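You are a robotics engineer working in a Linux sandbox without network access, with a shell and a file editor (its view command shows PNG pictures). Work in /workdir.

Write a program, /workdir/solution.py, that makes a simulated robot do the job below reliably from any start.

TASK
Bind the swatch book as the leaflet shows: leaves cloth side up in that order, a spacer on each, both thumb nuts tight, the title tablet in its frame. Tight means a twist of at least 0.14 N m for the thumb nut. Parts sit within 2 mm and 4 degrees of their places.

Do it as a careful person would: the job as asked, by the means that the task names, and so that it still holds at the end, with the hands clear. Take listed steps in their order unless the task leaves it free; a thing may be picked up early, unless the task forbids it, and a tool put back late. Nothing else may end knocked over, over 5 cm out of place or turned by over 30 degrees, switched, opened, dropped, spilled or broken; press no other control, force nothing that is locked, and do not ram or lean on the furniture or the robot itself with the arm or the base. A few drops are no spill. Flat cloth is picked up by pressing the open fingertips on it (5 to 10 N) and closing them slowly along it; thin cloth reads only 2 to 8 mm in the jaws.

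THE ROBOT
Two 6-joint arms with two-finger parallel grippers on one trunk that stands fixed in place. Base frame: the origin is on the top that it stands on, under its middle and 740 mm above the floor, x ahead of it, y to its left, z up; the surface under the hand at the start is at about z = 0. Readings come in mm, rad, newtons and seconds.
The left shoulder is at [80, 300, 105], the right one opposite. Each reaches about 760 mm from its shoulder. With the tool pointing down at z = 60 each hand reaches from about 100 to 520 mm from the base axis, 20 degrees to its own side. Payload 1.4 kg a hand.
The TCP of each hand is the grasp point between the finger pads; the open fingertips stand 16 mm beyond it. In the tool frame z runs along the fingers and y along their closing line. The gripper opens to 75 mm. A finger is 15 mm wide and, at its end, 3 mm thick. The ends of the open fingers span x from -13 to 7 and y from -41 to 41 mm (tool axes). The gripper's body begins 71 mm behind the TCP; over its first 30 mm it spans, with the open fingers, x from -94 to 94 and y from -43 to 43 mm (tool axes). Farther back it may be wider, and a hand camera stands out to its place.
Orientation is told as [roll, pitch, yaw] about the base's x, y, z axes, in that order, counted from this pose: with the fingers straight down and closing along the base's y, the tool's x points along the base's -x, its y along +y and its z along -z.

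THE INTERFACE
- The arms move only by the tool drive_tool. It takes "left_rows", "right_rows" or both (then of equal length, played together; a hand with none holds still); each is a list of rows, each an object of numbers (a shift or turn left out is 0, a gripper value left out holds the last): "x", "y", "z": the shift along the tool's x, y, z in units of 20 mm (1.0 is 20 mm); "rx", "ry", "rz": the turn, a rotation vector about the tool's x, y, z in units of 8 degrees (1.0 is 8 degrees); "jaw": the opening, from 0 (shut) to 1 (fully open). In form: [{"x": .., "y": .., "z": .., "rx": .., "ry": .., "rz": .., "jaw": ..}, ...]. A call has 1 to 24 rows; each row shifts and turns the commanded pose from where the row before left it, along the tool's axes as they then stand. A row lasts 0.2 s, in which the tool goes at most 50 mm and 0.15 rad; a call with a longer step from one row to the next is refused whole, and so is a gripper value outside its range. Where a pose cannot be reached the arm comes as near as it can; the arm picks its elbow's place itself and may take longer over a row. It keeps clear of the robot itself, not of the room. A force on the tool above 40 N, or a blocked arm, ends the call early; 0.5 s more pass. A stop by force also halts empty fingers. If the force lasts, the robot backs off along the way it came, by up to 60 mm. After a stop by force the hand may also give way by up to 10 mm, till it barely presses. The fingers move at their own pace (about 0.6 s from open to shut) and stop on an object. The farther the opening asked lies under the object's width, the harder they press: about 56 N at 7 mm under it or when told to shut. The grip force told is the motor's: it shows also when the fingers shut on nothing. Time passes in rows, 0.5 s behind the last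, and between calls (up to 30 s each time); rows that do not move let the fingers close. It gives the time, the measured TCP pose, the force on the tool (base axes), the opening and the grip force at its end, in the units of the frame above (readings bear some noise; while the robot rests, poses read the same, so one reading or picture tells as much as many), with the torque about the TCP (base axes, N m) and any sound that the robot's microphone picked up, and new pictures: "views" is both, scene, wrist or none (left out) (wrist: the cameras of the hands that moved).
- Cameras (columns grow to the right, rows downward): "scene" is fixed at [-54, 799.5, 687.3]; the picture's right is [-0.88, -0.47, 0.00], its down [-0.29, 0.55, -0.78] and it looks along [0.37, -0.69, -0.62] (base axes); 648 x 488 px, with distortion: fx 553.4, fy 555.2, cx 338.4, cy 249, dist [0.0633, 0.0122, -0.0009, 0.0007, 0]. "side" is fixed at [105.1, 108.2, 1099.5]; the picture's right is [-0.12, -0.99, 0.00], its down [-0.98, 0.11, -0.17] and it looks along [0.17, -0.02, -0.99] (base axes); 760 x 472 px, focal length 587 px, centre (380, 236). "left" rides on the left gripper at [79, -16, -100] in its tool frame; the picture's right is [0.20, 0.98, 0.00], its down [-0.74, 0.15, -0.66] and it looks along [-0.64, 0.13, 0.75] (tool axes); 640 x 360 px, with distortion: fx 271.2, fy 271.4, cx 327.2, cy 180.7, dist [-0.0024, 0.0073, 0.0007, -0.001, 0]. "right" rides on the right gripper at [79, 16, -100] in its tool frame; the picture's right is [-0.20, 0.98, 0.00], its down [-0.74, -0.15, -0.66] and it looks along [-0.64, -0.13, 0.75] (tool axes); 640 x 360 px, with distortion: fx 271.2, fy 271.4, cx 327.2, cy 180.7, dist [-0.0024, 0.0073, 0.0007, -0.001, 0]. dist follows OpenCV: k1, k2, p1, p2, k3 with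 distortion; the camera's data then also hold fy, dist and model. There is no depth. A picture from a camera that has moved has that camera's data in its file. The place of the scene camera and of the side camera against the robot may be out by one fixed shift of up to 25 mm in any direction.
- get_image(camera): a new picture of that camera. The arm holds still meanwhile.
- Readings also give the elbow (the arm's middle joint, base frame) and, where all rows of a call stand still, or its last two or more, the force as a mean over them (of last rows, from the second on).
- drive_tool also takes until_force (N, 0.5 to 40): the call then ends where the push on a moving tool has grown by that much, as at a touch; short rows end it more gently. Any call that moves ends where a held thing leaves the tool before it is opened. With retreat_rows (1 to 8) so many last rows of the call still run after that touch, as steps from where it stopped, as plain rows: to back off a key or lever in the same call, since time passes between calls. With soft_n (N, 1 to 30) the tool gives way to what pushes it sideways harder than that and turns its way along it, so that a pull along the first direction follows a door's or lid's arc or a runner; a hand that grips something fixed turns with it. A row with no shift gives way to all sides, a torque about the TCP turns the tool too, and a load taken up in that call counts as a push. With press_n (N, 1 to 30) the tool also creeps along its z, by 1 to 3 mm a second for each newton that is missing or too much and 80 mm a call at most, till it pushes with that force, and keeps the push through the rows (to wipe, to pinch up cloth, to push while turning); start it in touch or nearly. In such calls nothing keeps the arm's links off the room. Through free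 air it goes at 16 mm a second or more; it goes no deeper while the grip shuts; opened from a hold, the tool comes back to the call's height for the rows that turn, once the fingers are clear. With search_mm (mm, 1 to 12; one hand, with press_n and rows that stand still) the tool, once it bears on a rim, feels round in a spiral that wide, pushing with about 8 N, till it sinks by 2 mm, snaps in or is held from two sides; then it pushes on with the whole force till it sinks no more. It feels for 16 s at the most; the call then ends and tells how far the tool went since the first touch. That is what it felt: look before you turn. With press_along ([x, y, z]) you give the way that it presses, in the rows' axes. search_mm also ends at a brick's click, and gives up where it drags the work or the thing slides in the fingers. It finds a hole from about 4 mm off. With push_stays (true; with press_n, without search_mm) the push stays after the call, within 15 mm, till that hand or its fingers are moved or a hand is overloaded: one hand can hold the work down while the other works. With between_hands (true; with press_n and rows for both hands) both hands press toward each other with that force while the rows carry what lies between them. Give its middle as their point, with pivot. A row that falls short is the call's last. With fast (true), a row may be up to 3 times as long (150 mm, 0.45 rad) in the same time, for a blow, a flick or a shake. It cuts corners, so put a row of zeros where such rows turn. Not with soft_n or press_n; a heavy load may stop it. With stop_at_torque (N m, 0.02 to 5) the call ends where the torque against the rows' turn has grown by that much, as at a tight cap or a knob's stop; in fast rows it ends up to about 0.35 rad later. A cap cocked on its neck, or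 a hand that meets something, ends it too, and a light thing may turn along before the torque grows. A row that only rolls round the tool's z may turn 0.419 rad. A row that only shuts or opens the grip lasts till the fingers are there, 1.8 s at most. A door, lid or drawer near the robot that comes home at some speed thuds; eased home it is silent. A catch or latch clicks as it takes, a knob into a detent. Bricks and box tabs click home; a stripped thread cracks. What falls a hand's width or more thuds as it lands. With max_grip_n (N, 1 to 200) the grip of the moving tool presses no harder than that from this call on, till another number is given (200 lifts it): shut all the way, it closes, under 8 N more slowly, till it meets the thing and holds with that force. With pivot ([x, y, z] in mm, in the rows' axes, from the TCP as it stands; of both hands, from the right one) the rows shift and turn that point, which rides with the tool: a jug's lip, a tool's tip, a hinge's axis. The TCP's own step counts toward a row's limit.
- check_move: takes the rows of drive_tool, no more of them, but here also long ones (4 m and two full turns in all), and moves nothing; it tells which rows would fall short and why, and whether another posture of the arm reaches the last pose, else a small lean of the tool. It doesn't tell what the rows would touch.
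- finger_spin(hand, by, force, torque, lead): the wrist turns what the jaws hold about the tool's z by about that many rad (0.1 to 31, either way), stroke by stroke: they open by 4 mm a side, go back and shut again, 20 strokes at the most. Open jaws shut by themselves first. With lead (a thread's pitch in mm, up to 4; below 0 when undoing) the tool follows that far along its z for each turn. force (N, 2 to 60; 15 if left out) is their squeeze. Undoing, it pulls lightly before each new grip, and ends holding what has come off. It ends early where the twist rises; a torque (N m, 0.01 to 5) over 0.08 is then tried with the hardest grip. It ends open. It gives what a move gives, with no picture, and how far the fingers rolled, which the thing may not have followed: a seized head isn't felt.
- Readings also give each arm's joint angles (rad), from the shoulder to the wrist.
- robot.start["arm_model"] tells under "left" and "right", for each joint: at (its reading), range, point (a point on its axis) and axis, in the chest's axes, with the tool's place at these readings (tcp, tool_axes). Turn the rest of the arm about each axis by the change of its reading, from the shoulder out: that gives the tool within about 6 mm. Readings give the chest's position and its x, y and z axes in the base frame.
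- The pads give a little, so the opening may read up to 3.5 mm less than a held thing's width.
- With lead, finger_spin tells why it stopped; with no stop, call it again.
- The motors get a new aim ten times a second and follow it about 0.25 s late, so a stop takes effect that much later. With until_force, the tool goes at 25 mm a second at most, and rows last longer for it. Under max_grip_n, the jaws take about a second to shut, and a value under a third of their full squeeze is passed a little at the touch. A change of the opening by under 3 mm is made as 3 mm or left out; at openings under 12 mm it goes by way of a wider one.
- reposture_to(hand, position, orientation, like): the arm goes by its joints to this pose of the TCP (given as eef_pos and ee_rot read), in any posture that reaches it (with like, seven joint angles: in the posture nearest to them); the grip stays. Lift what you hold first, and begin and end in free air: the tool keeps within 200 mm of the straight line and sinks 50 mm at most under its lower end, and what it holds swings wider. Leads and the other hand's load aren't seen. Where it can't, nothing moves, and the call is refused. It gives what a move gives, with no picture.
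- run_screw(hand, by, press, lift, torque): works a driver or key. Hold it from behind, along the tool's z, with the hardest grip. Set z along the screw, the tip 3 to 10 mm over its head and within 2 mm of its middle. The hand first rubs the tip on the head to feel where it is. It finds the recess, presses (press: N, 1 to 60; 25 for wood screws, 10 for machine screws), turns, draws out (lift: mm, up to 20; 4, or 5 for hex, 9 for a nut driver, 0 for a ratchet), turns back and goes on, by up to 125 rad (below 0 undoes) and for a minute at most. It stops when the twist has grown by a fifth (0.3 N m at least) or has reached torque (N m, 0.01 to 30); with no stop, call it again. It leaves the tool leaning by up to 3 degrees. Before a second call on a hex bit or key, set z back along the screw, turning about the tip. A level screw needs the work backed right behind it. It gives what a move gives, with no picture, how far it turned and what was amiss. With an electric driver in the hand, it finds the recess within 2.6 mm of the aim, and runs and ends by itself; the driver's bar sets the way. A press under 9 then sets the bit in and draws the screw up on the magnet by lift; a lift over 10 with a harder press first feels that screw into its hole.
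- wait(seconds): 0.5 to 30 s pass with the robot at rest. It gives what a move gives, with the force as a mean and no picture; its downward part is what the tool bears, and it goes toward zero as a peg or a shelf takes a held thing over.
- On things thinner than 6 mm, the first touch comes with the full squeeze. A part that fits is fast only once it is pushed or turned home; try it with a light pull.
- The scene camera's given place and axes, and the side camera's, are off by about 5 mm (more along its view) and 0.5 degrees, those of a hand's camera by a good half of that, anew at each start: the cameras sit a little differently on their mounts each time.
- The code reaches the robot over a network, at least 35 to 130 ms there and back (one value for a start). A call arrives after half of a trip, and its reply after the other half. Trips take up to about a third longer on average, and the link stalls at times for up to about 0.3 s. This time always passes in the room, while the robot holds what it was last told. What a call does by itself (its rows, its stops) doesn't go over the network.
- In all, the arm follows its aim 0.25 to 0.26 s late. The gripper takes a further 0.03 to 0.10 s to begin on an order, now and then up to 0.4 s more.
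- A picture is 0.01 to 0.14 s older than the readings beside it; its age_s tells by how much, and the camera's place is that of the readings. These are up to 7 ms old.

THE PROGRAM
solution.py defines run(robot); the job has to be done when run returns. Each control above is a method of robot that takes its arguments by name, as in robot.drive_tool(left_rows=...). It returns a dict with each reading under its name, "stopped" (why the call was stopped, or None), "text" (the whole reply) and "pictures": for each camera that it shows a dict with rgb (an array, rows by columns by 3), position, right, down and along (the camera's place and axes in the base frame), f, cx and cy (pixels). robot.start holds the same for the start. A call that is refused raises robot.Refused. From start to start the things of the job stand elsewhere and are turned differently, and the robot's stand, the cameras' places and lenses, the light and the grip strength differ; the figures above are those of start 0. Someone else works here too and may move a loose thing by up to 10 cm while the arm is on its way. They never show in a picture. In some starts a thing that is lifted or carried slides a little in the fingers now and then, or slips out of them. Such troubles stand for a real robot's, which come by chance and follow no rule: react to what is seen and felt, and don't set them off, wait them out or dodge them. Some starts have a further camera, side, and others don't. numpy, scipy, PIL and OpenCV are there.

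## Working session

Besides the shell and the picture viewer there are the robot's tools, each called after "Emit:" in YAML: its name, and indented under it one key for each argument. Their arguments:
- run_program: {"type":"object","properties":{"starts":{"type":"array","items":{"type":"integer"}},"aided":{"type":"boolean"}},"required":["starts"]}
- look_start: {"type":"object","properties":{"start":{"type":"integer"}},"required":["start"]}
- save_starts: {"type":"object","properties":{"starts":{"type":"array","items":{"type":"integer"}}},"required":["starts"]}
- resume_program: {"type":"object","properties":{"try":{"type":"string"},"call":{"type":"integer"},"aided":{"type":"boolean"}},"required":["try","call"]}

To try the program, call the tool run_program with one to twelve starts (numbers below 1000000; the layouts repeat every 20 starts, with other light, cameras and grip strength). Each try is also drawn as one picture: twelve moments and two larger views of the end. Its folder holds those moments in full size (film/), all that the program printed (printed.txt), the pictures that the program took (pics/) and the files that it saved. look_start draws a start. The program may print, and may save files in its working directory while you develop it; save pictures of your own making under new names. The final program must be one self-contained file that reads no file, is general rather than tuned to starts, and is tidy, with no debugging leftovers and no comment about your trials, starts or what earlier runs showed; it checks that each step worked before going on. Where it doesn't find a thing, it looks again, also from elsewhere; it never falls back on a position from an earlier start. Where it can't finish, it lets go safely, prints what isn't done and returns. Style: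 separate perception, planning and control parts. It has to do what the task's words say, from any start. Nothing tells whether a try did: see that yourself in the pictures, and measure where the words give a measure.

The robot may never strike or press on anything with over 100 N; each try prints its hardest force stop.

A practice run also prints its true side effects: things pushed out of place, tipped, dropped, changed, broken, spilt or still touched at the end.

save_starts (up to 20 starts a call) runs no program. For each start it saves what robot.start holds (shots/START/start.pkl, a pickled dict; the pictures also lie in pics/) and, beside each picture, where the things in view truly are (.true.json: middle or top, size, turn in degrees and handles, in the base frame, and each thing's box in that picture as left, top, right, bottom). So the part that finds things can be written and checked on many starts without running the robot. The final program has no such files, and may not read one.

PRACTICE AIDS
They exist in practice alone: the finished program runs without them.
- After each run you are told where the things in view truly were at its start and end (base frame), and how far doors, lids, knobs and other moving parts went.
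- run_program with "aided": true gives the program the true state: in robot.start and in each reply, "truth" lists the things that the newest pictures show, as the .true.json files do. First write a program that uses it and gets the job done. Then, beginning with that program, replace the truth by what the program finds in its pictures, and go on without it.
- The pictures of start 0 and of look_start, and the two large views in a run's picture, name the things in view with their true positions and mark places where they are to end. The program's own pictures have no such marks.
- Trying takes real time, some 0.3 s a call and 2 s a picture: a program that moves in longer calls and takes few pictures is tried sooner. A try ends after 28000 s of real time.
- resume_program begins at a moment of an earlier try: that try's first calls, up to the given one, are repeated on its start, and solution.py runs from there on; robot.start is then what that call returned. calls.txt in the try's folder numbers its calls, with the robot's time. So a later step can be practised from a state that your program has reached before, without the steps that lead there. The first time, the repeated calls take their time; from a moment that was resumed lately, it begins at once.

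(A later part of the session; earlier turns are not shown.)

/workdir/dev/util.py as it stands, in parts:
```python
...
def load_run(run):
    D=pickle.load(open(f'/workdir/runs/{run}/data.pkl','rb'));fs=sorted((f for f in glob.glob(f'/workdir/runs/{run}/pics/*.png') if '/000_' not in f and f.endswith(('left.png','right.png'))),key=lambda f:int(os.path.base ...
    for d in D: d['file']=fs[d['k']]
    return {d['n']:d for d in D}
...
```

```bash
cd /workdir && cat src/0_geometry.py src/4_kinematics.py
```

```text
"""Binds the swatch book: leaves and spacers in the leaflet's order, front cover, thumb nuts, title tablet.

Perception fits edge models of the parts to the pictures of the hand cameras; every fit also tells where the
camera truly is, which calibrates the arms. Planning chooses grips, views and hand-over spots. Control moves
the arms and checks each step. Lengths are in mm and angles in rad; poses are 4 x 4 matrices.
"""
import copy
import functools
import itertools

import cv2
import numpy as np
from scipy.ndimage import binary_closing, binary_dilation, binary_fill_holes, binary_opening, gaussian_filter1d
from scipy.spatial import ConvexHull
from scipy.spatial.transform import Rotation


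class Trouble(Exception):
    """A step did not work."""


class Lost(Trouble):
    """A part is not where it was thought to be."""

    def __init__(self, part, why):
        super().__init__(f"the {part.name} {why}")
        part.lose()


# ======================================================================================================
# Geometry
# ======================================================================================================

DEG = np.pi / 180
UP = np.array([0.0, 0.0, 1.0])
FINGERS_DOWN = np.diag([-1.0, 1.0, -1.0])


def pose(rotation=np.eye(3), position=(0, 0, 0)):
    matrix = np.eye(4)
    matrix[:3, :3], matrix[:3, 3] = rotation, position
    return matrix


def turn(vector):
    return cv2.Rodrigues(np.array(vector, float))[0]


def turn_vector(rotation):
    return Rotation.from_matrix(rotation).as_rotvec()


def flat(x=0.0, y=0.0, z=0.0, yaw=0.0):
    """The pose of something that lies level."""
    return pose(turn(UP * yaw), (x, y, z))


def tool_pose(position, yaw, lean=0.0):
    """Fingers down, the camera looking along yaw; lean swings the fingertips that way."""
    return pose(turn(UP * yaw) @ turn([0, -lean, 0]) @ FINGERS_DOWN, position)


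def inverse(frame):
    return pose(frame[:3, :3].T, -frame[:3, :3].T @ frame[:3, 3])


def carry(frame, points):
    return np.asarray(points, float) @ frame[:3, :3].T + frame[:3, 3]


def shifted(frame, shift):
    return pose(frame[:3, :3], frame[:3, 3] + shift)


def nudged(frame, twist):
    """The frame shifted by twist[:3] and turned about its own origin by twist[3:], both in outer axes."""
    return pose(turn(twist[3:]) @ frame[:3, :3], frame[:3, 3] + twist[:3])


def twist_between(start, end):
    return np.r_[end[:3, 3] - start[:3, 3], turn_vector(end[:3, :3] @ start[:3, :3].T)]


def heading(frame):
    return np.arctan2(frame[1, 0], frame[0, 0])


def tool_yaw(tool):
    return np.arctan2(-tool[0, 1], tool[1, 1])


def tilt(frame):
    return np.arccos(np.clip(frame[2, 2], -1, 1))


def wrapped(angle):
    return (angle + np.pi) % (2 * np.pi) - np.pi


def length(vectors):
    return np.linalg.norm(vectors, axis=-1)


def unit(vectors):
    return vectors / np.maximum(length(vectors), 1e-9)[..., None]


def spread(frame, shifts, degrees):
    """The covariance, in outer axes, of a twist with these deviations along the frame's own axes."""
    axes = np.kron(np.eye(2), frame[:3, :3])
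    return axes @ np.diag(np.r_[shifts, np.multiply(degrees, DEG)] ** 2) @ axes.T


# ======================================================================================================
# Planning: where an arm can go, and where it truly is
# ======================================================================================================

JOINTS = [0, 1, 3, 4, 5, 6]  # of the seven readings, those of real joints


class Chain:
    """An arm's kinematics as the robot tells them."""

    def __init__(self, model, chest):
        self.home, self.limits = np.array(model["at"])[JOINTS], np.array(model["range"])[JOINTS]
        self.axes, self.points = unit(np.array(model["axis"])[JOINTS]), np.array(model["point"])[JOINTS] + chest
        self.tool = pose(Rotation.from_matrix(np.array(model["tool_axes"]).T).as_matrix(), np.add(model["tcp"], chest))

    def forward(self, joints):
        """The tool's pose and its twist per radian of each joint."""
        rotation, shift = np.eye(3), np.zeros(3)
        axes, points = np.zeros((2, 6, 3))
        for k, (axis, point, angle) in enumerate(zip(self.axes, self.points, joints - self.home)):
            axes[k], points[k] = rotation @ axis, rotation @ point + shift
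            rotation = rotation @ turn(axis * angle)
            shift = points[k] - rotation @ point
        tool = pose(rotation, shift) @ self.tool
        return tool, np.vstack([np.cross(axes, tool[:3, 3] - points).T, axes.T])

    def solve(self, target, seed=None):
        """Joint angles for a pose, regardless of their limits, or None."""
        if seed is None:
            reach = target[:3, 3] - self.points[0]
            bearing = np.arctan2(reach[1], reach[0])
            seed = self.home + np.array([bearing, 0, 0, 0, 0, wrapped(tool_yaw(target) - bearing)]) * self.axes[:, 2]
        joints, weights = np.array(seed, float), np.array([1, 1, 1, 200, 200, 200])
        for _ in range(25):
            tool, jacobian = self.forward(joints)
            error, jacobian = twist_between(tool, target) * weights, jacobian * weights[:, None]
            if length(error) < 0.01:
                return np.r_[joints[:5], wrapped(joints[5])]
            step = np.linalg.solve(jacobian.T @ jacobian + 25 * np.eye(6), jacobian.T @ error)
            joints += step * min(1, 0.5 / np.abs(step).max())
        return None

    def margin(self, joints):
        """How far the joints are from their limits."""
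        return min((joints - self.limits[:, 0]).min(), (self.limits[:, 1] - joints).min())


class Calibration:
    """A Kalman filter for how the tool's true pose differs from what the motors read.

    Its state holds offsets of the joints, a shift of the arm's foot, a twist of the tool, and a last twist
    that holds only near the pose of the latest picture.
    """

    LOCAL = np.array([0.7, 0.7, 0.7, 0.25 * DEG, 0.25 * DEG, 0.25 * DEG])
    PICTURE = np.array([0.15, 0.15, 0.15, 0.05 * DEG, 0.05 * DEG, 0.05 * DEG])
    DOUBT = np.diag([4.0, 4.0, 4.0, 0, 0, 0]) ** 2

    def __init__(self, chain):
        self.chain, self.state, self.last_fix = chain, np.zeros(21), chain.tool
        joints = np.array([3.5, 1.0, 1.0, 2.5, 2.5, 2.5]) * DEG
        self.covariance = np.diag(np.r_[joints, [25, 25, 8], [0.7] * 3, [0.25 * DEG] * 3, self.LOCAL] ** 2)

    def nearness(self, tool):
        twist = twist_between(self.last_fix, tool)
        return np.exp(-(length(twist[:3]) + 150 * length(twist[3:])) / 200)

    def lasting(self, joints, state):
        bent = shifted(self.chain.forward(joints + state[:6])[0], state[6:9])
        return bent @ pose(turn(state[12:15]), state[9:12])

    def tool(self, joints):
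        tool = self.lasting(joints, self.state)
        return nudged(tool, self.state[15:] * self.nearness(tool))

    def joints_for(self, target, seed=None):
        state = self.state
        bent = nudged(target, -state[15:] * self.nearness(target)) @ inverse(pose(turn(state[12:15]), state[9:12]))
        joints = self.chain.solve(shifted(bent, -state[6:9]), seed)
        return None if joints is None else joints - state[:6]

    def camera(self, joints, mount, state):
        """The camera's pose for a state, and its slopes."""
        poses = [nudged(self.lasting(joints, other), other[15:]) @ mount
                 for other in np.vstack([state, state + 1e-4 * np.eye(21)])]
        return poses[0], np.array([twist_between(poses[0], other) for other in poses[1:]]).T / 1e-4

    def expect(self, joints, mount):
        """Moves the filter to the pose of a new picture; gives the camera's pose and covariance."""
        tool = self.lasting(joints, self.state)
        kept = np.r_[np.ones(15), np.full(6, self.nearness(tool))]
        self.state, self.last_fix = self.state * kept, tool
        fresh = (1 - kept ** 2) * np.r_[np.zeros(15), self.LOCAL] ** 2
        self.covariance = self.covariance * np.outer(kept, kept) + np.diag(fresh)
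        camera, slopes = self.camera(joints, mount, self.state)
        return camera, slopes @ self.covariance @ slopes.T + np.diag(self.PICTURE ** 2)

    def doubt(self):
        """Widens what expect gave by DOUBT."""
        self.covariance[15:, 15:] += self.DOUBT

    def learn(self, joints, mount, seen, covariance):
        """Takes in the camera's pose and covariance after a fit that began with what expect gave."""
        state = self.state
        for _ in range(3):
            camera, slopes = self.camera(joints, mount, state)
            expected = slopes @ self.covariance @ slopes.T + np.diag(self.PICTURE ** 2)
            gain = self.covariance @ slopes.T @ np.linalg.inv(expected)
            state = self.state + gain @ (twist_between(camera, seen) + slopes @ (state - self.state))
        self.state, self.covariance = state, self.covariance - gain @ (expected - covariance) @ gain.T
```

Emit:
run_program:
  starts: [511,512,513,514,515,516,517,518,519,523,530,534]

```text
start 511: the program ran to its end; ended at 1337 s after 888 calls; force stops 0; side effects: none; picture: runs/050_start511/film.png
truly, at the start (base frame, mm): red swatch leaf middle [410.0, -315.0, 17.0], turned 0.0 degrees; card spacer middle [255.0, 370.0, 16.0], turned -90.0 degrees; yellow swatch leaf middle [410.0, 205.0, 17.0], turned 0.0 degrees; card spacer middle [255.0, 260.0, 16.0], turned -90.0 degrees; green swatch leaf middle [410.0, -405.0, 17.0], turned 0.0 degrees; card spacer middle [255.0, 150.0, 16.0], turned -90.0 degrees; blue swatch leaf middle [410.0, 385.0, 17.0], turned 0.0 degrees; card spacer middle [255.0, -280.0, 16.0], turned -90.0 degrees; purple swatch leaf middle [410.0, 295.0, 17.0], turned 0.0 degrees; card spacer middle [255.0, -390.0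, 16.0], turned -90.0 degrees; front cover middle [412.0, -225.0, 18.0], turned 0.0 degrees; title tablet middle [455.0, 70.0, 17.0], turned -90.0 degrees; thumb nut middle [361.0, -141.0, 13.0], turned -153.0 degrees; thumb nut middle [433.0, -1.0, 13.0], turned 73.0 degrees; binding board middle [370.0, -10.0, 7.0], turned -90.0 degrees; back cover middle [330.0, -12.0, 28.0], turned -90.0 degrees
truly, at the end (base frame, mm): red swatch leaf middle [330.0, -10.0, 13.0], turned -91.0 degrees; card spacer middle [330.0, 47.0, 19.0], turned -91.0 degrees; yellow swatch leaf middle [329.0, -10.0, 18.0], turned -92.0 degrees; card spacer middle [331.0, 47.0, 14.0], turned -91.0 degrees; green swatch leaf middle [330.0, -10.0, 24.0], turned -90.0 degrees; card spacer middle [330.0, 47.0, 25.0], turned -90.0 degrees; blue swatch leaf middle [330.0, -10.0, 29.0], turned -91.0 degrees; card spacer middle [330.0, 47.0, 30.0], turned -90.0 degrees; purple swatch leaf middle [330.0, -10.0, 35.0], turned -90.0 degrees; card spacer middle [330.0, 47.0, 36.0], turned -91.0 degrees; front cover middle [330.0, -12.0, 41.0], turned -90.0 degrees; title tablet middle [329.0, -53.0, 44.0], turned -90.0 degrees; thumb nut middle [330.0, 23.0, 49.0], turned 24.0 degrees; thumb nut middle [330.0, 71.0, 49.0], turned 155.0 degrees; back cover middle [330.0, -12.0, 28.0], turned -90.0 degrees; binding board middle [370.0, -10.0, 7.0], turned -90.0 degrees
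The leaflet's order is red, yellow, green, blue, purple.
A thumb nut is tight at 0.22 N m.
A thumb nut is tight at 0.20 N m.
The book is bound.
END 888 t 1337.2 cpu 142

start 512: the program ran to its end; ended at 1511 s after 1062 calls; force stops 0; side effects: none; picture: runs/050_start512/film.png
truly, at the start (base frame, mm): red swatch leaf middle [410.0, -265.0, 17.0], turned 0.0 degrees; card spacer middle [255.0, 420.0, 16.0], turned -90.0 degrees; yellow swatch leaf middle [410.0, 255.0, 17.0], turned 0.0 degrees; card spacer middle [255.0, 310.0, 16.0], turned -90.0 degrees; green swatch leaf middle [410.0, -355.0, 17.0], turned 0.0 degrees; card spacer middle [255.0, 200.0, 16.0], turned -90.0 degrees; blue swatch leaf middle [410.0, 435.0, 17.0], turned 0.0 degrees; card spacer middle [255.0, -230.0, 16.0], turned -90.0 degrees; purple swatch leaf middle [410.0, 345.0, 17.0], turned 0.0 degrees; card spacer middle [255.0, -340.0, 16.0], turned -90.0 degrees; front cover middle [412.0, -175.0, 18.0], turned 0.0 degrees; title tablet middle [455.0, 120.0, 17.0], turned -90.0 degrees; thumb nut middle [193.0, 126.0, 11.0], turned -93.0 degrees; thumb nut middle [435.0, -17.0, 13.0], turned -152.0 degrees; binding board middle [370.0, 40.0, 7.0], turned -90.0 degrees; back cover middle [330.0, 38.0, 28.0], turned -90.0 degrees
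truly, at the end (base frame, mm): red swatch leaf middle [330.0, 40.0, 13.0], turned -90.0 degrees; card spacer middle [331.0, 98.0, 25.0], turned -90.0 degrees; yellow swatch leaf middle [331.0, 40.0, 18.0], turned -90.0 degrees; card spacer middle [331.0, 97.0, 14.0], turned -91.0 degrees; green swatch leaf middle [331.0, 41.0, 24.0], turned -90.0 degrees; card spacer middle [331.0, 97.0, 19.0], turned -90.0 degrees; blue swatch leaf middle [330.0, 40.0, 29.0], turned -91.0 degrees; card spacer middle [331.0, 98.0, 30.0], turned -90.0 degrees; purple swatch leaf middle [331.0, 41.0, 35.0], turned -90.0 degrees; card spacer middle [330.0, 98.0, 36.0], turned -90.0 degrees; front cover middle [331.0, 38.0, 41.0], turned -90.0 degrees; title tablet middle [331.0, -3.0, 44.0], turned -90.0 degrees; thumb nut middle [331.0, 122.0, 49.0], turned 17.0 degrees; thumb nut middle [331.0, 74.0, 49.0], turned 48.0 degrees; back cover middle [330.0, 39.0, 28.0], turned -90.0 degrees; binding board middle [370.0, 40.0, 7.0], turned -90.0 degrees
solution.py:2204: UserWarning: Gimbal lock detected. Setting third angle to zero since it is not possible to uniquely determine all angles.
  def g(self,*a,**k): return after(f,self,*a,**k)
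The leaflet's order is red, yellow, green, blue, purple.
Trying again: the green leaf slipped out of the fingers.
Trying again: the purple leaf slipped out of the fingers.
A thumb nut is tight at 0.19 N m.
A thumb nut is tight at 0.20 N m.
The book is bound.
END 1062 t 1510.5 cpu 146

start 513: the program ran to its end; ended at 1401 s after 979 calls; force stops 0; side effects: none; picture: runs/050_start513/film.png
truly, at the start (base frame, mm): red swatch leaf middle [410.0, -265.0, 17.0], turned 0.0 degrees; card spacer middle [255.0, 420.0, 16.0], turned -90.0 degrees; yellow swatch leaf middle [410.0, 255.0, 17.0], turned 0.0 degrees; card spacer middle [255.0, 310.0, 16.0], turned -90.0 degrees; green swatch leaf middle [410.0, -355.0, 17.0], turned 0.0 degrees; card spacer middle [255.0, 200.0, 16.0], turned -90.0 degrees; blue swatch leaf middle [410.0, 435.0, 17.0], turned 0.0 degrees; card spacer middle [255.0, -230.0, 16.0], turned -90.0 degrees; purple swatch leaf middle [410.0, 345.0, 17.0], turned 0.0 degrees; card spacer middle [255.0, -340.0, 16.0], turned -90.0 degrees; front cover middle [412.0, -175.0, 18.0], turned 0.0 degrees; title tablet middle [455.0, 120.0, 17.0], turned -90.0 degrees; thumb nut middle [325.0, -86.0, 13.0], turned 170.0 degrees; thumb nut middle [398.0, 198.0, 13.0], turned -171.0 degrees; binding board middle [370.0, 40.0, 7.0], turned -90.0 degrees; back cover middle [330.0, 38.0, 28.0], turned -90.0 degrees
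truly, at the end (base frame, mm): red swatch leaf middle [330.0, 40.0, 13.0], turned -91.0 degrees; card spacer middle [331.0, 98.0, 25.0], turned -91.0 degrees; yellow swatch leaf middle [330.0, 40.0, 18.0], turned -91.0 degrees; green swatch leaf middle [330.0, 40.0, 24.0], turned -91.0 degrees; card spacer middle [331.0, 98.0, 19.0], turned -90.0 degrees; blue swatch leaf middle [330.0, 41.0, 29.0], turned -91.0 degrees; card spacer middle [331.0, 98.0, 30.0], turned -91.0 degrees; purple swatch leaf middle [330.0, 41.0, 35.0], turned -91.0 degrees; card spacer middle [331.0, 98.0, 36.0], turned -91.0 degrees; front cover middle [330.0, 39.0, 41.0], turned -91.0 degrees; title tablet middle [330.0, -3.0, 44.0], turned -90.0 degrees; thumb nut middle [330.0, 74.0, 49.0], turned -150.0 degrees; thumb nut middle [331.0, 122.0, 49.0], turned 128.0 degrees; back cover middle [330.0, 38.0, 28.0], turned -90.0 degrees; binding board middle [370.0, 40.0, 7.0], turned -90.0 degrees
The leaflet's order is red, yellow, green, blue, purple.
A thumb nut is tight at 0.20 N m.
Trying again: the nut has tipped in the fingers.
A thumb nut is tight at 0.21 N m.
The book is bound.
END 979 t 1401.3 cpu 135

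start 514: the program ran to its end; ended at 1210 s after 848 calls; force stops 0; side effects: none; picture: runs/050_start514/film.png
truly, at the start (base frame, mm): red swatch leaf middle [410.0, -315.0, 17.0], turned 0.0 degrees; card spacer middle [255.0, 370.0, 16.0], turned -90.0 degrees; yellow swatch leaf middle [410.0, 205.0, 17.0], turned 0.0 degrees; card spacer middle [255.0, 260.0, 16.0], turned -90.0 degrees; green swatch leaf middle [410.0, -405.0, 17.0], turned 0.0 degrees; card spacer middle [255.0, 150.0, 16.0], turned -90.0 degrees; blue swatch leaf middle [410.0, 385.0, 17.0], turned 0.0 degrees; card spacer middle [255.0, -280.0, 16.0], turned -90.0 degrees; purple swatch leaf middle [410.0, 295.0, 17.0], turned 0.0 degrees; card spacer middle [255.0, -390.0, 16.0], turned -90.0 degrees; front cover middle [412.0, -225.0, 18.0], turned 0.0 degrees; title tablet middle [455.0, 70.0, 17.0], turned -90.0 degrees; thumb nut middle [317.0, 135.0, 13.0], turned 92.0 degrees; thumb nut middle [505.0, 96.0, 13.0], turned 127.0 degrees; binding board middle [370.0, -10.0, 7.0], turned -90.0 degrees; back cover middle [330.0, -12.0, 28.0], turned -90.0 degrees
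truly, at the end (base frame, mm): red swatch leaf middle [330.0, -10.0, 13.0], turned -90.0 degrees; yellow swatch leaf middle [331.0, -9.0, 18.0], turned -90.0 degrees; card spacer middle [331.0, 48.0, 14.0], turned -90.0 degrees; green swatch leaf middle [330.0, -9.0, 24.0], turned -90.0 degrees; card spacer middle [331.0, 48.0, 25.0], turned -90.0 degrees; blue swatch leaf middle [331.0, -9.0, 29.0], turned -90.0 degrees; card spacer middle [330.0, 48.0, 30.0], turned -90.0 degrees; purple swatch leaf middle [330.0, -9.0, 35.0], turned -90.0 degrees; card spacer middle [330.0, 48.0, 36.0], turned -90.0 degrees; front cover middle [331.0, -11.0, 41.0], turned -90.0 degrees; title tablet middle [331.0, -53.0, 44.0], turned -90.0 degrees; thumb nut middle [331.0, 72.0, 49.0], turned 2.0 degrees; thumb nut middle [330.0, 24.0, 49.0], turned -34.0 degrees; back cover middle [330.0, -11.0, 28.0], turned -90.0 degrees; binding board middle [370.0, -10.0, 7.0], turned -90.0 degrees
The leaflet's order is red, yellow, green, blue, purple.
A thumb nut is tight at 0.20 N m.
A thumb nut is tight at 0.21 N m.
The book is bound.
END 848 t 1210.0 cpu 144

start 515: the program ran to its end; ended at 1226 s after 863 calls; force stops 0; side effects: none; picture: runs/050_start515/film.png
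truly, at the start (base frame, mm): red swatch leaf middle [410.0, -215.0, 17.0], turned 0.0 degrees; card spacer middle [255.0, 470.0, 16.0], turned -90.0 degrees; yellow swatch leaf middle [410.0, 305.0, 17.0], turned 0.0 degrees; card spacer middle [255.0, 360.0, 16.0], turned -90.0 degrees; green swatch leaf middle [410.0, -305.0, 17.0], turned 0.0 degrees; card spacer middle [255.0, 250.0, 16.0], turned -90.0 degrees; blue swatch leaf middle [410.0, 485.0, 17.0], turned 0.0 degrees; card spacer middle [255.0, -180.0, 16.0], turned -90.0 degrees; purple swatch leaf middle [410.0, 395.0, 17.0], turned 0.0 degrees; card spacer middle [255.0, -290.0, 16.0], turned -90.0 degrees; front cover middle [412.0, -125.0, 18.0], turned 0.0 degrees; title tablet middle [455.0, 170.0, 17.0], turned -90.0 degrees; thumb nut middle [385.0, 17.0, 13.0], turned -175.0 degrees; thumb nut middle [395.0, 171.0, 13.0], turned 119.0 degrees; binding board middle [370.0, 90.0, 7.0], turned -90.0 degrees; back cover middle [330.0, 88.0, 28.0], turned -90.0 degrees
truly, at the end (base frame, mm): red swatch leaf middle [331.0, 90.0, 13.0], turned -90.0 degrees; card spacer middle [330.0, 147.0, 25.0], turned -89.0 degrees; yellow swatch leaf middle [331.0, 91.0, 18.0], turned -89.0 degrees; card spacer middle [330.0, 148.0, 19.0], turned -89.0 degrees; green swatch leaf middle [331.0, 91.0, 24.0], turned -89.0 degrees; card spacer middle [331.0, 148.0, 14.0], turned -90.0 degrees; blue swatch leaf middle [331.0, 90.0, 29.0], turned -90.0 degrees; card spacer middle [330.0, 147.0, 30.0], turned -90.0 degrees; purple swatch leaf middle [331.0, 91.0, 35.0], turned -89.0 degrees; card spacer middle [331.0, 148.0, 36.0], turned -90.0 degrees; front cover middle [331.0, 89.0, 41.0], turned -90.0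 degrees; title tablet middle [331.0, 47.0, 44.0], turned -89.0 degrees; thumb nut middle [330.0, 123.0, 49.0], turned 84.0 degrees; thumb nut middle [331.0, 171.0, 49.0], turned 60.0 degrees; back cover middle [330.0, 88.0, 28.0], turned -90.0 degrees; binding board middle [370.0, 90.0, 7.0], turned -90.0 degrees
The leaflet's order is red, yellow, green, blue, purple.
A thumb nut is tight at 0.19 N m.
A thumb nut is tight at 0.19 N m.
The book is bound.
END 863 t 1226.5 cpu 155

start 516: the program ran to its end; ended at 1348 s after 917 calls; force stops 0; side effects: none; picture: runs/050_start516/film.png
truly, at the start (base frame, mm): red swatch leaf middle [410.0, -265.0, 17.0], turned 0.0 degrees; card spacer middle [255.0, 420.0, 16.0], turned -90.0 degrees; yellow swatch leaf middle [410.0, 255.0, 17.0], turned 0.0 degrees; card spacer middle [255.0, 310.0, 16.0], turned -90.0 degrees; green swatch leaf middle [410.0, -355.0, 17.0], turned 0.0 degrees; card spacer middle [255.0, 200.0, 16.0], turned -90.0 degrees; blue swatch leaf middle [410.0, 435.0, 17.0], turned 0.0 degrees; card spacer middle [255.0, -230.0, 16.0], turned -90.0 degrees; purple swatch leaf middle [410.0, 345.0, 17.0], turned 0.0 degrees; card spacer middle [255.0, -340.0, 16.0], turned -90.0 degrees; front cover middle [412.0, -175.0, 18.0], turned 0.0 degrees; title tablet middle [455.0, 120.0, 17.0], turned -90.0 degrees; thumb nut middle [499.0, -69.0, 13.0], turned -24.0 degrees; thumb nut middle [392.0, 25.0, 13.0], turned -28.0 degrees; binding board middle [370.0, 40.0, 7.0], turned -90.0 degrees; back cover middle [330.0, 38.0, 28.0], turned -90.0 degrees
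truly, at the end (base frame, mm): red swatch leaf middle [331.0, 40.0, 13.0], turned -90.0 degrees; card spacer middle [331.0, 97.0, 25.0], turned -90.0 degrees; yellow swatch leaf middle [331.0, 40.0, 18.0], turned -90.0 degrees; card spacer middle [331.0, 97.0, 14.0], turned -90.0 degrees; green swatch leaf middle [331.0, 40.0, 24.0], turned -90.0 degrees; card spacer middle [331.0, 97.0, 19.0], turned -90.0 degrees; blue swatch leaf middle [330.0, 40.0, 29.0], turned -90.0 degrees; card spacer middle [331.0, 97.0, 30.0], turned -90.0 degrees; purple swatch leaf middle [330.0, 40.0, 35.0], turned -90.0 degrees; card spacer middle [331.0, 97.0, 36.0], turned -91.0 degrees; front cover middle [330.0, 38.0, 41.0], turned -91.0 degrees; title tablet middle [330.0, -4.0, 44.0], turned -91.0 degrees; thumb nut middle [331.0, 73.0, 49.0], turned -177.0 degrees; thumb nut middle [331.0, 121.0, 49.0], turned -102.0 degrees; back cover middle [330.0, 38.0, 28.0], turned -90.0 degrees; binding board middle [370.0, 40.0, 7.0], turned -90.0 degrees
The leaflet's order is red, yellow, green, blue, purple.
A thumb nut is tight at 0.20 N m.
Trying again: the nut is not where it was.
A thumb nut is tight at 0.19 N m.
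The book is bound.
END 917 t 1347.7 cpu 144

start 517: the program ran to its end; ended at 1304 s after 895 calls; force stops 0; side effects: none; picture: runs/050_start517/film.png
truly, at the start (base frame, mm): red swatch leaf middle [410.0, -265.0, 17.0], turned 0.0 degrees; card spacer middle [255.0, 420.0, 16.0], turned -90.0 degrees; yellow swatch leaf middle [410.0, 255.0, 17.0], turned 0.0 degrees; card spacer middle [255.0, 310.0, 16.0], turned -90.0 degrees; green swatch leaf middle [410.0, -355.0, 17.0], turned 0.0 degrees; card spacer middle [255.0, 200.0, 16.0], turned -90.0 degrees; blue swatch leaf middle [410.0, 435.0, 17.0], turned 0.0 degrees; card spacer middle [255.0, -230.0, 16.0], turned -90.0 degrees; purple swatch leaf middle [410.0, 345.0, 17.0], turned 0.0 degrees; card spacer middle [255.0, -340.0, 16.0], turned -90.0 degrees; front cover middle [412.0, -175.0, 18.0], turned 0.0 degrees; title tablet middle [455.0, 120.0, 17.0], turned -90.0 degrees; thumb nut middle [272.0, 125.0, 13.0], turned -130.0 degrees; thumb nut middle [226.0, -124.0, 13.0], turned -109.0 degrees; binding board middle [370.0, 40.0, 7.0], turned -90.0 degrees; back cover middle [330.0, 38.0, 28.0], turned -90.0 degrees
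truly, at the end (base frame, mm): red swatch leaf middle [331.0, 41.0, 13.0], turned -90.0 degrees; card spacer middle [332.0, 98.0, 25.0], turned -90.0 degrees; yellow swatch leaf middle [331.0, 41.0, 18.0], turned -90.0 degrees; card spacer middle [332.0, 98.0, 14.0], turned -90.0 degrees; green swatch leaf middle [331.0, 41.0, 24.0], turned -90.0 degrees; card spacer middle [331.0, 98.0, 19.0], turned -90.0 degrees; blue swatch leaf middle [332.0, 41.0, 29.0], turned -90.0 degrees; card spacer middle [331.0, 98.0, 30.0], turned -90.0 degrees; purple swatch leaf middle [332.0, 41.0, 35.0], turned -90.0 degrees; card spacer middle [331.0, 98.0, 36.0], turned -90.0 degrees; front cover middle [331.0, 38.0, 41.0], turned -90.0 degrees; title tablet middle [331.0, -4.0, 44.0], turned -90.0 degrees; thumb nut middle [332.0, 122.0, 49.0], turned -59.0 degrees; thumb nut middle [331.0, 74.0, 49.0], turned 146.0 degrees; back cover middle [331.0, 39.0, 28.0], turned -90.0 degrees; binding board middle [371.0, 40.0, 7.0], turned -90.0 degrees
The leaflet's order is red, yellow, green, blue, purple.
A thumb nut is tight at 0.21 N m.
A thumb nut is tight at 0.19 N m.
The book is bound.
END 895 t 1303.9 cpu 140

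start 518: the program ran to its end; ended at 1378 s after 954 calls; force stops 0; side effects: none; picture: runs/050_start518/film.png
truly, at the start (base frame, mm): red swatch leaf middle [410.0, -265.0, 17.0], turned 0.0 degrees; card spacer middle [255.0, 420.0, 16.0], turned -90.0 degrees; yellow swatch leaf middle [410.0, 255.0, 17.0], turned 0.0 degrees; card spacer middle [255.0, 310.0, 16.0], turned -90.0 degrees; green swatch leaf middle [410.0, -355.0, 17.0], turned 0.0 degrees; card spacer middle [255.0, 200.0, 16.0], turned -90.0 degrees; blue swatch leaf middle [410.0, 435.0, 17.0], turned 0.0 degrees; card spacer middle [255.0, -230.0, 16.0], turned -90.0 degrees; purple swatch leaf middle [410.0, 345.0, 17.0], turned 0.0 degrees; card spacer middle [255.0, -340.0, 16.0], turned -90.0 degrees; front cover middle [412.0, -175.0, 18.0], turned 0.0 degrees; title tablet middle [455.0, 120.0, 17.0], turned -90.0 degrees; thumb nut middle [453.0, -114.0, 13.0], turned -173.0 degrees; thumb nut middle [480.0, -38.0, 13.0], turned 86.0 degrees; binding board middle [370.0, 40.0, 7.0], turned -90.0 degrees; back cover middle [330.0, 38.0, 28.0], turned -90.0 degrees
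truly, at the end (base frame, mm): red swatch leaf middle [330.0, 40.0, 13.0], turned -90.0 degrees; card spacer middle [331.0, 97.0, 25.0], turned -90.0 degrees; yellow swatch leaf middle [330.0, 40.0, 18.0], turned -91.0 degrees; card spacer middle [331.0, 97.0, 14.0], turned -90.0 degrees; green swatch leaf middle [330.0, 40.0, 24.0], turned -90.0 degrees; card spacer middle [330.0, 97.0, 19.0], turned -90.0 degrees; blue swatch leaf middle [330.0, 40.0, 29.0], turned -90.0 degrees; card spacer middle [330.0, 97.0, 30.0], turned -90.0 degrees; purple swatch leaf middle [330.0, 40.0, 35.0], turned -90.0 degrees; card spacer middle [330.0, 97.0, 36.0], turned -90.0 degrees; front cover middle [330.0, 38.0, 41.0], turned -90.0 degrees; title tablet middle [330.0, -4.0, 44.0], turned -90.0 degrees; thumb nut middle [330.0, 73.0, 49.0], turned 34.0 degrees; thumb nut middle [331.0, 121.0, 49.0], turned -64.0 degrees; back cover middle [330.0, 38.0, 28.0], turned -90.0 degrees; binding board middle [370.0, 40.0, 7.0], turned -90.0 degrees
The leaflet's order is red, yellow, green, blue, purple.
A thumb nut is tight at 0.21 N m.
A thumb nut is tight at 0.21 N m.
The book is bound.
END 954 t 1378.3 cpu 130

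start 519: the program ran to its end; ended at 1338 s after 905 calls; force stops 0; side effects: none; picture: runs/050_start519/film.png
truly, at the start (base frame, mm): red swatch leaf middle [410.0, -315.0, 17.0], turned 0.0 degrees; card spacer middle [255.0, 370.0, 16.0], turned -90.0 degrees; yellow swatch leaf middle [410.0, 205.0, 17.0], turned 0.0 degrees; card spacer middle [255.0, 260.0, 16.0], turned -90.0 degrees; green swatch leaf middle [410.0, -405.0, 17.0], turned 0.0 degrees; card spacer middle [255.0, 150.0, 16.0], turned -90.0 degrees; blue swatch leaf middle [410.0, 385.0, 17.0], turned 0.0 degrees; card spacer middle [255.0, -280.0, 16.0], turned -90.0 degrees; purple swatch leaf middle [410.0, 295.0, 17.0], turned 0.0 degrees; card spacer middle [255.0, -390.0, 16.0], turned -90.0 degrees; front cover middle [412.0, -225.0, 18.0], turned 0.0 degrees; title tablet middle [455.0, 70.0, 17.0], turned -90.0 degrees; thumb nut middle [483.0, -85.0, 13.0], turned 91.0 degrees; thumb nut middle [388.0, 2.0, 13.0], turned -51.0 degrees; binding board middle [370.0, -10.0, 7.0], turned -90.0 degrees; back cover middle [330.0, -12.0, 28.0], turned -90.0 degrees
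truly, at the end (base frame, mm): red swatch leaf middle [330.0, -9.0, 13.0], turned -90.0 degrees; card spacer middle [331.0, 48.0, 19.0], turned -91.0 degrees; yellow swatch leaf middle [331.0, -10.0, 18.0], turned -90.0 degrees; card spacer middle [331.0, 48.0, 14.0], turned -90.0 degrees; green swatch leaf middle [331.0, -10.0, 24.0], turned -90.0 degrees; card spacer middle [331.0, 47.0, 25.0], turned -91.0 degrees; blue swatch leaf middle [330.0, -10.0, 29.0], turned -90.0 degrees; card spacer middle [331.0, 48.0, 30.0], turned -90.0 degrees; purple swatch leaf middle [330.0, -9.0, 35.0], turned -90.0 degrees; card spacer middle [331.0, 48.0, 36.0], turned -90.0 degrees; front cover middle [330.0, -11.0, 41.0], turned -90.0 degrees; title tablet middle [330.0, -54.0, 44.0], turned -90.0 degrees; thumb nut middle [330.0, 23.0, 49.0], turned -75.0 degrees; thumb nut middle [331.0, 71.0, 49.0], turned -146.0 degrees; back cover middle [330.0, -12.0, 28.0], turned -90.0 degrees; binding board middle [370.0, -10.0, 7.0], turned -90.0 degrees
The leaflet's order is red, yellow, green, blue, purple.
A thumb nut is tight at 0.19 N m.
A thumb nut is tight at 0.21 N m.
The book is bound.
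END 905 t 1337.8 cpu 139

start 523: the program ran to its end; ended at 1391 s after 945 calls; force stops 0; side effects: none; picture: runs/050_start523/film.png
truly, at the start (base frame, mm): red swatch leaf middle [410.0, -265.0, 17.0], turned 0.0 degrees; card spacer middle [255.0, 420.0, 16.0], turned -90.0 degrees; yellow swatch leaf middle [410.0, 255.0, 17.0], turned 0.0 degrees; card spacer middle [255.0, 310.0, 16.0], turned -90.0 degrees; green swatch leaf middle [410.0, -355.0, 17.0], turned 0.0 degrees; card spacer middle [255.0, 200.0, 16.0], turned -90.0 degrees; blue swatch leaf middle [410.0, 435.0, 17.0], turned 0.0 degrees; card spacer middle [255.0, -230.0, 16.0], turned -90.0 degrees; purple swatch leaf middle [410.0, 345.0, 17.0], turned 0.0 degrees; card spacer middle [255.0, -340.0, 16.0], turned -90.0 degrees; front cover middle [412.0, -175.0, 18.0], turned 0.0 degrees; title tablet middle [455.0, 120.0, 17.0], turned -90.0 degrees; thumb nut middle [467.0, 192.0, 13.0], turned -56.0 degrees; thumb nut middle [562.0, -287.0, 7.0], turned -133.0 degrees; binding board middle [370.0, 40.0, 7.0], turned -90.0 degrees; back cover middle [330.0, 38.0, 28.0], turned -90.0 degrees
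truly, at the end (base frame, mm): red swatch leaf middle [331.0, 41.0, 13.0], turned -90.0 degrees; card spacer middle [332.0, 98.0, 25.0], turned -90.0 degrees; yellow swatch leaf middle [332.0, 41.0, 18.0], turned -89.0 degrees; card spacer middle [331.0, 97.0, 14.0], turned -90.0 degrees; green swatch leaf middle [331.0, 41.0, 24.0], turned -90.0 degrees; card spacer middle [331.0, 98.0, 19.0], turned -90.0 degrees; blue swatch leaf middle [331.0, 41.0, 29.0], turned -90.0 degrees; card spacer middle [331.0, 98.0, 30.0], turned -90.0 degrees; purple swatch leaf middle [331.0, 41.0, 35.0], turned -90.0 degrees; card spacer middle [331.0, 97.0, 36.0], turned -91.0 degrees; front cover middle [331.0, 39.0, 41.0], turned -90.0 degrees; title tablet middle [331.0, -3.0, 44.0], turned -91.0 degrees; thumb nut middle [331.0, 122.0, 49.0], turned -163.0 degrees; thumb nut middle [331.0, 74.0, 49.0], turned -139.0 degrees; back cover middle [331.0, 39.0, 28.0], turned -90.0 degrees; binding board middle [371.0, 41.0, 7.0], turned -90.0 degrees
The leaflet's order is red, yellow, green, blue, purple.
A thumb nut is tight at 0.19 N m.
A thumb nut is tight at 0.22 N m.
The book is bound.
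END 945 t 1390.5 cpu 139

start 530: the program ran to its end; ended at 1297 s after 906 calls; force stops 0; side effects: none; picture: runs/050_start530/film.png
truly, at the start (base frame, mm): red swatch leaf middle [410.0, -265.0, 17.0], turned 0.0 degrees; card spacer middle [255.0, 420.0, 16.0], turned -90.0 degrees; yellow swatch leaf middle [410.0, 255.0, 17.0], turned 0.0 degrees; card spacer middle [255.0, 310.0, 16.0], turned -90.0 degrees; green swatch leaf middle [410.0, -355.0, 17.0], turned 0.0 degrees; card spacer middle [255.0, 200.0, 16.0], turned -90.0 degrees; blue swatch leaf middle [410.0, 435.0, 17.0], turned 0.0 degrees; card spacer middle [255.0, -230.0, 16.0], turned -90.0 degrees; purple swatch leaf middle [410.0, 345.0, 17.0], turned 0.0 degrees; card spacer middle [255.0, -340.0, 16.0], turned -90.0 degrees; front cover middle [412.0, -175.0, 18.0], turned 0.0 degrees; title tablet middle [455.0, 120.0, 17.0], turned -90.0 degrees; thumb nut middle [197.0, -131.0, 8.0], turned 89.0 degrees; thumb nut middle [360.0, 198.0, 13.0], turned -102.0 degrees; binding board middle [370.0, 40.0, 7.0], turned -90.0 degrees; back cover middle [330.0, 38.0, 28.0], turned -90.0 degrees
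truly, at the end (base frame, mm): red swatch leaf middle [330.0, 41.0, 13.0], turned -90.0 degrees; yellow swatch leaf middle [331.0, 41.0, 18.0], turned -90.0 degrees; card spacer middle [331.0, 98.0, 14.0], turned -90.0 degrees; green swatch leaf middle [331.0, 40.0, 24.0], turned -90.0 degrees; card spacer middle [331.0, 98.0, 19.0], turned -90.0 degrees; blue swatch leaf middle [330.0, 41.0, 29.0], turned -91.0 degrees; card spacer middle [331.0, 97.0, 30.0], turned -91.0 degrees; purple swatch leaf middle [330.0, 40.0, 35.0], turned -91.0 degrees; card spacer middle [331.0, 97.0, 36.0], turned -91.0 degrees; front cover middle [330.0, 38.0, 41.0], turned -91.0 degrees; title tablet middle [329.0, -4.0, 44.0], turned -91.0 degrees; thumb nut middle [331.0, 74.0, 49.0], turned -76.0 degrees; thumb nut middle [331.0, 122.0, 49.0], turned -160.0 degrees; back cover middle [331.0, 39.0, 28.0], turned -90.0 degrees; binding board middle [371.0, 40.0, 7.0], turned -90.0 degrees
The leaflet's order is red, yellow, green, blue, purple.
A thumb nut is tight at 0.20 N m.
A thumb nut is tight at 0.22 N m.
The book is bound.
END 906 t 1296.9 cpu 130

start 534: the program ran to its end; ended at 89 s after 49 calls; force stops 0; side effects: none; picture: runs/050_start534/film.png
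truly, at the start (base frame, mm): red swatch leaf middle [410.0, -315.0, 17.0], turned 0.0 degrees; card spacer middle [255.0, 370.0, 16.0], turned -90.0 degrees; yellow swatch leaf middle [410.0, 205.0, 17.0], turned 0.0 degrees; card spacer middle [255.0, 260.0, 16.0], turned -90.0 degrees; green swatch leaf middle [410.0, -405.0, 17.0], turned 0.0 degrees; card spacer middle [255.0, 150.0, 16.0], turned -90.0 degrees; blue swatch leaf middle [410.0, 385.0, 17.0], turned 0.0 degrees; card spacer middle [255.0, -280.0, 16.0], turned -90.0 degrees; purple swatch leaf middle [410.0, 295.0, 17.0], turned 0.0 degrees; card spacer middle [255.0, -390.0, 16.0], turned -90.0 degrees; front cover middle [412.0, -225.0, 18.0], turned 0.0 degrees; title tablet middle [455.0, 70.0, 17.0], turned -90.0 degrees; thumb nut middle [317.0, 135.0, 13.0], turned 92.0 degrees; thumb nut middle [505.0, 96.0, 13.0], turned 127.0 degrees; binding board middle [370.0, -10.0, 7.0], turned -90.0 degrees; back cover middle [330.0, -12.0, 28.0], turned -90.0 degrees
truly, at the end (base frame, mm): red swatch leaf middle [410.0, -315.0, 17.0], turned 0.0 degrees; card spacer middle [255.0, 370.0, 16.0], turned -90.0 degrees; yellow swatch leaf middle [410.0, 205.0, 17.0], turned 0.0 degrees; card spacer middle [255.0, 260.0, 16.0], turned -90.0 degrees; green swatch leaf middle [410.0, -405.0, 17.0], turned 0.0 degrees; card spacer middle [255.0, 150.0, 16.0], turned -90.0 degrees; blue swatch leaf middle [410.0, 385.0, 17.0], turned 0.0 degrees; card spacer middle [255.0, -280.0, 16.0], turned -90.0 degrees; purple swatch leaf middle [410.0, 295.0, 17.0], turned 0.0 degrees; card spacer middle [255.0, -390.0, 16.0], turned -90.0 degrees; front cover middle [412.0, -225.0, 18.0], turned 0.0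 degrees; title tablet middle [455.0, 70.0, 17.0], turned -90.0 degrees; thumb nut middle [317.0, 135.0, 13.0], turned 92.0 degrees; thumb nut middle [505.0, 96.0, 13.0], turned 127.0 degrees; back cover middle [330.0, -12.0, 28.0], turned -90.0 degrees; binding board middle [370.0, -10.0, 7.0], turned -90.0 degrees
Traceback (most recent call last):
Not done: the leaflet can't be read. Still to be fitted: red leaf, yellow leaf, green leaf, blue leaf, purple 
END 49 t 89.2 cpu 6
```

```bash
cd /workdir && cat runs/050_start534/log.txt | cut -c1-200; ls runs/050_start534/pics; cat dev/grid.py; cd dev; python - <<'EOF'
from util import *
D=list(load_run('050_start534').values())
ims=[cv2.imread(d['file']) for d in D[8:]]
cv2.imwrite('/workdir/v/lf.png',np.vstack([np.hstack(ims[k:k+2]) for k in range(0,len(ims)-1,2)]))
EOF
```

```text
  find_book 7 left True [319.2  37.1   0.    0.    0.  -91.7]
  look 9 l [290. 129. 200.] innov [-0.5 -0.9 -0.3 -0.1  0.1 -0.2] n436 0.84 t0.1 F [1.9, -1.9, 1.7]
  look 11 l [202. 151. 159.] innov [ 1.6  0.3 -1.   0.1 -0.1  0.1] n474 0.84 t0.1 F [3.8, -2.8, 2.9]
  look 13 l [202. 394. 160.] innov [ 0.8 -6.2 -0.8  0.  -0.4  0.1] n121 0.98 t0.0 F [2.4, 0.9, 1.4]
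  look 15 l [398. 252. 171.] innov [ 0.4  1.1  1.3 -0.   0.1  0.2] n124 0.98 t0.0 F [-7.7, 0.5, -5.0]
  find_book 22 right True [319.2  37.1   0.    0.    0.  -91.7]
  look 24 r [ 290. -132.  200.] innov [ 0.4 -1.  -0.5 -0.2 -0.   0. ] n399 0.93 t0.1 F [-4.2, -3.5, -4.6]
  look 26 r [ 203. -150.  159.] innov [ 2.1 -0.9 -0.6 -0.2  0.  -0.1] n503 0.91 t0.1 F [4.2, 2.1, 2.9]
  look 28 r [ 201. -397.  162.] innov [ 2.1  2.8  2.2  0.2 -0.3  0.1] n135 0.89 t0.1 F [2.8, -0.9, 1.4]
  look 30 r [ 398. -251.  172.] innov [ 0.1 -0.3  0.   0.1  0.2 -0.2] n129 0.96 t0.1 F [5.8, 2.5, 3.6]
  look 33 l [419.  11. 231.] innov [-0.  -0.6 -0.2 -0.  -0.  -0.1] n0 0.00 t0.0 F [0.6, 0.3, 1.6]
  leaflet None 
  look 36 r [420. -51. 229.] innov [ 0.   0.5 -0.1  0.  -0.1  0. ] n0 0.00 t0.0 F [3.5, 5.6, 4.1]
  leaflet None 
  look 39 l [389. 100. 230.] innov [-0.2 -0.5 -0.3  0.   0.1 -0.1] n0 0.00 t0.0 F [2.8, -0.9, 3.0]
  leaflet None 
  look 42 r [ 388. -142.  231.] innov [ 0.4  0.1 -0.1 -0.  -0.  -0. ] n0 0.00 t0.0 F [-0.8, 0.0, -0.5]
  leaflet None 
  look 45 l [360.  40. 229.] innov [ 0.2 -0.3  0.2  0.1  0.  -0.1] n2 1.00 t0.0 F [0.2, 2.4, -3.9]
  leaflet None 
  look 48 r [360. -82. 228.] innov [ 0.1 -0.3 -0.2 -0.1  0.  -0.1] n0 0.00 t0.0 F [-0.4, -1.6, -1.9]
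  leaflet None 
Traceback (most recent call last):
  File "solution.py", line 2223, in _tr
    try: return f(self,*a)
                ~^^^^^^^^^
  File "solution.py", line 2085, in survey
    raise Trouble("the leaflet can't be read")
sol.Trouble: the leaflet can't be read
Not done: the leaflet can't be read. Still to be fitted: red leaf, yellow leaf, green leaf, blue leaf, purple leaf, front cover, spacer, spacer, spacer, spacer, spacer, tablet, nut, nut.
END 49 t 89.2 cpu 6
000_left.json
000_left.png
000_right.json
000_right.png
000_scene.json
000_scene.png
000_side.json
000_side.png
002_left.json
002_left.png
004_left.json
004_left.png
008_left.json
008_left.png
010_left.json
010_left.png
012_left.json
012_left.png
015_left.json
015_left.png
017_left.json
017_left.png
019_right.json
019_right.png
022_right.json
022_right.png
026_right.json
026_right.png
028_right.json
028_right.png
030_right.json
030_right.png
033_right.json
033_right.png
035_right.json
035_right.png
039_left.json
039_left.png
043_right.json
043_right.png
047_left.json
047_left.png
051_right.json
051_right.png
055_left.json
055_left.png
059_right.json
059_right.png
import sys,cv2,numpy as np
def grid(ims,cols,out,scale=1,labels=None):
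    ims=[cv2.resize(i,None,fx=scale,fy=scale,interpolation=cv2.INTER_CUBIC if scale>1 else cv2.INTER_AREA) if scale!=1 else i.copy() for i in ims]
    h=max(i.shape[0] for i in ims);w=max(i.shape[1] for i in ims)
    rows=(len(ims)+cols-1)//cols
    g=np.zeros((rows*h,cols*w,3),np.uint8)
    for k,i in enumerate(ims):
        if i.ndim==2: i=cv2.cvtColor(i,cv2.COLOR_GRAY2BGR)
        if labels: cv2.putText(i,str(labels[k]),(5,18),0,0.55,(0,255,255),1)
        g[k//cols*h:k//cols*h+i.shape[0],k%cols*w:k%cols*w+i.shape[1]]=i
    cv2.imwrite(out,g)
if __name__=='__main__':
    out,cols,scale=sys.argv[1],int(sys.argv[2]),float(sys.argv[3])
    fs=sys.argv[4:]
    grid([cv2.imread(f) for f in fs],cols,out,scale,[f.split('/')[-1][:-4] for f in fs])
```

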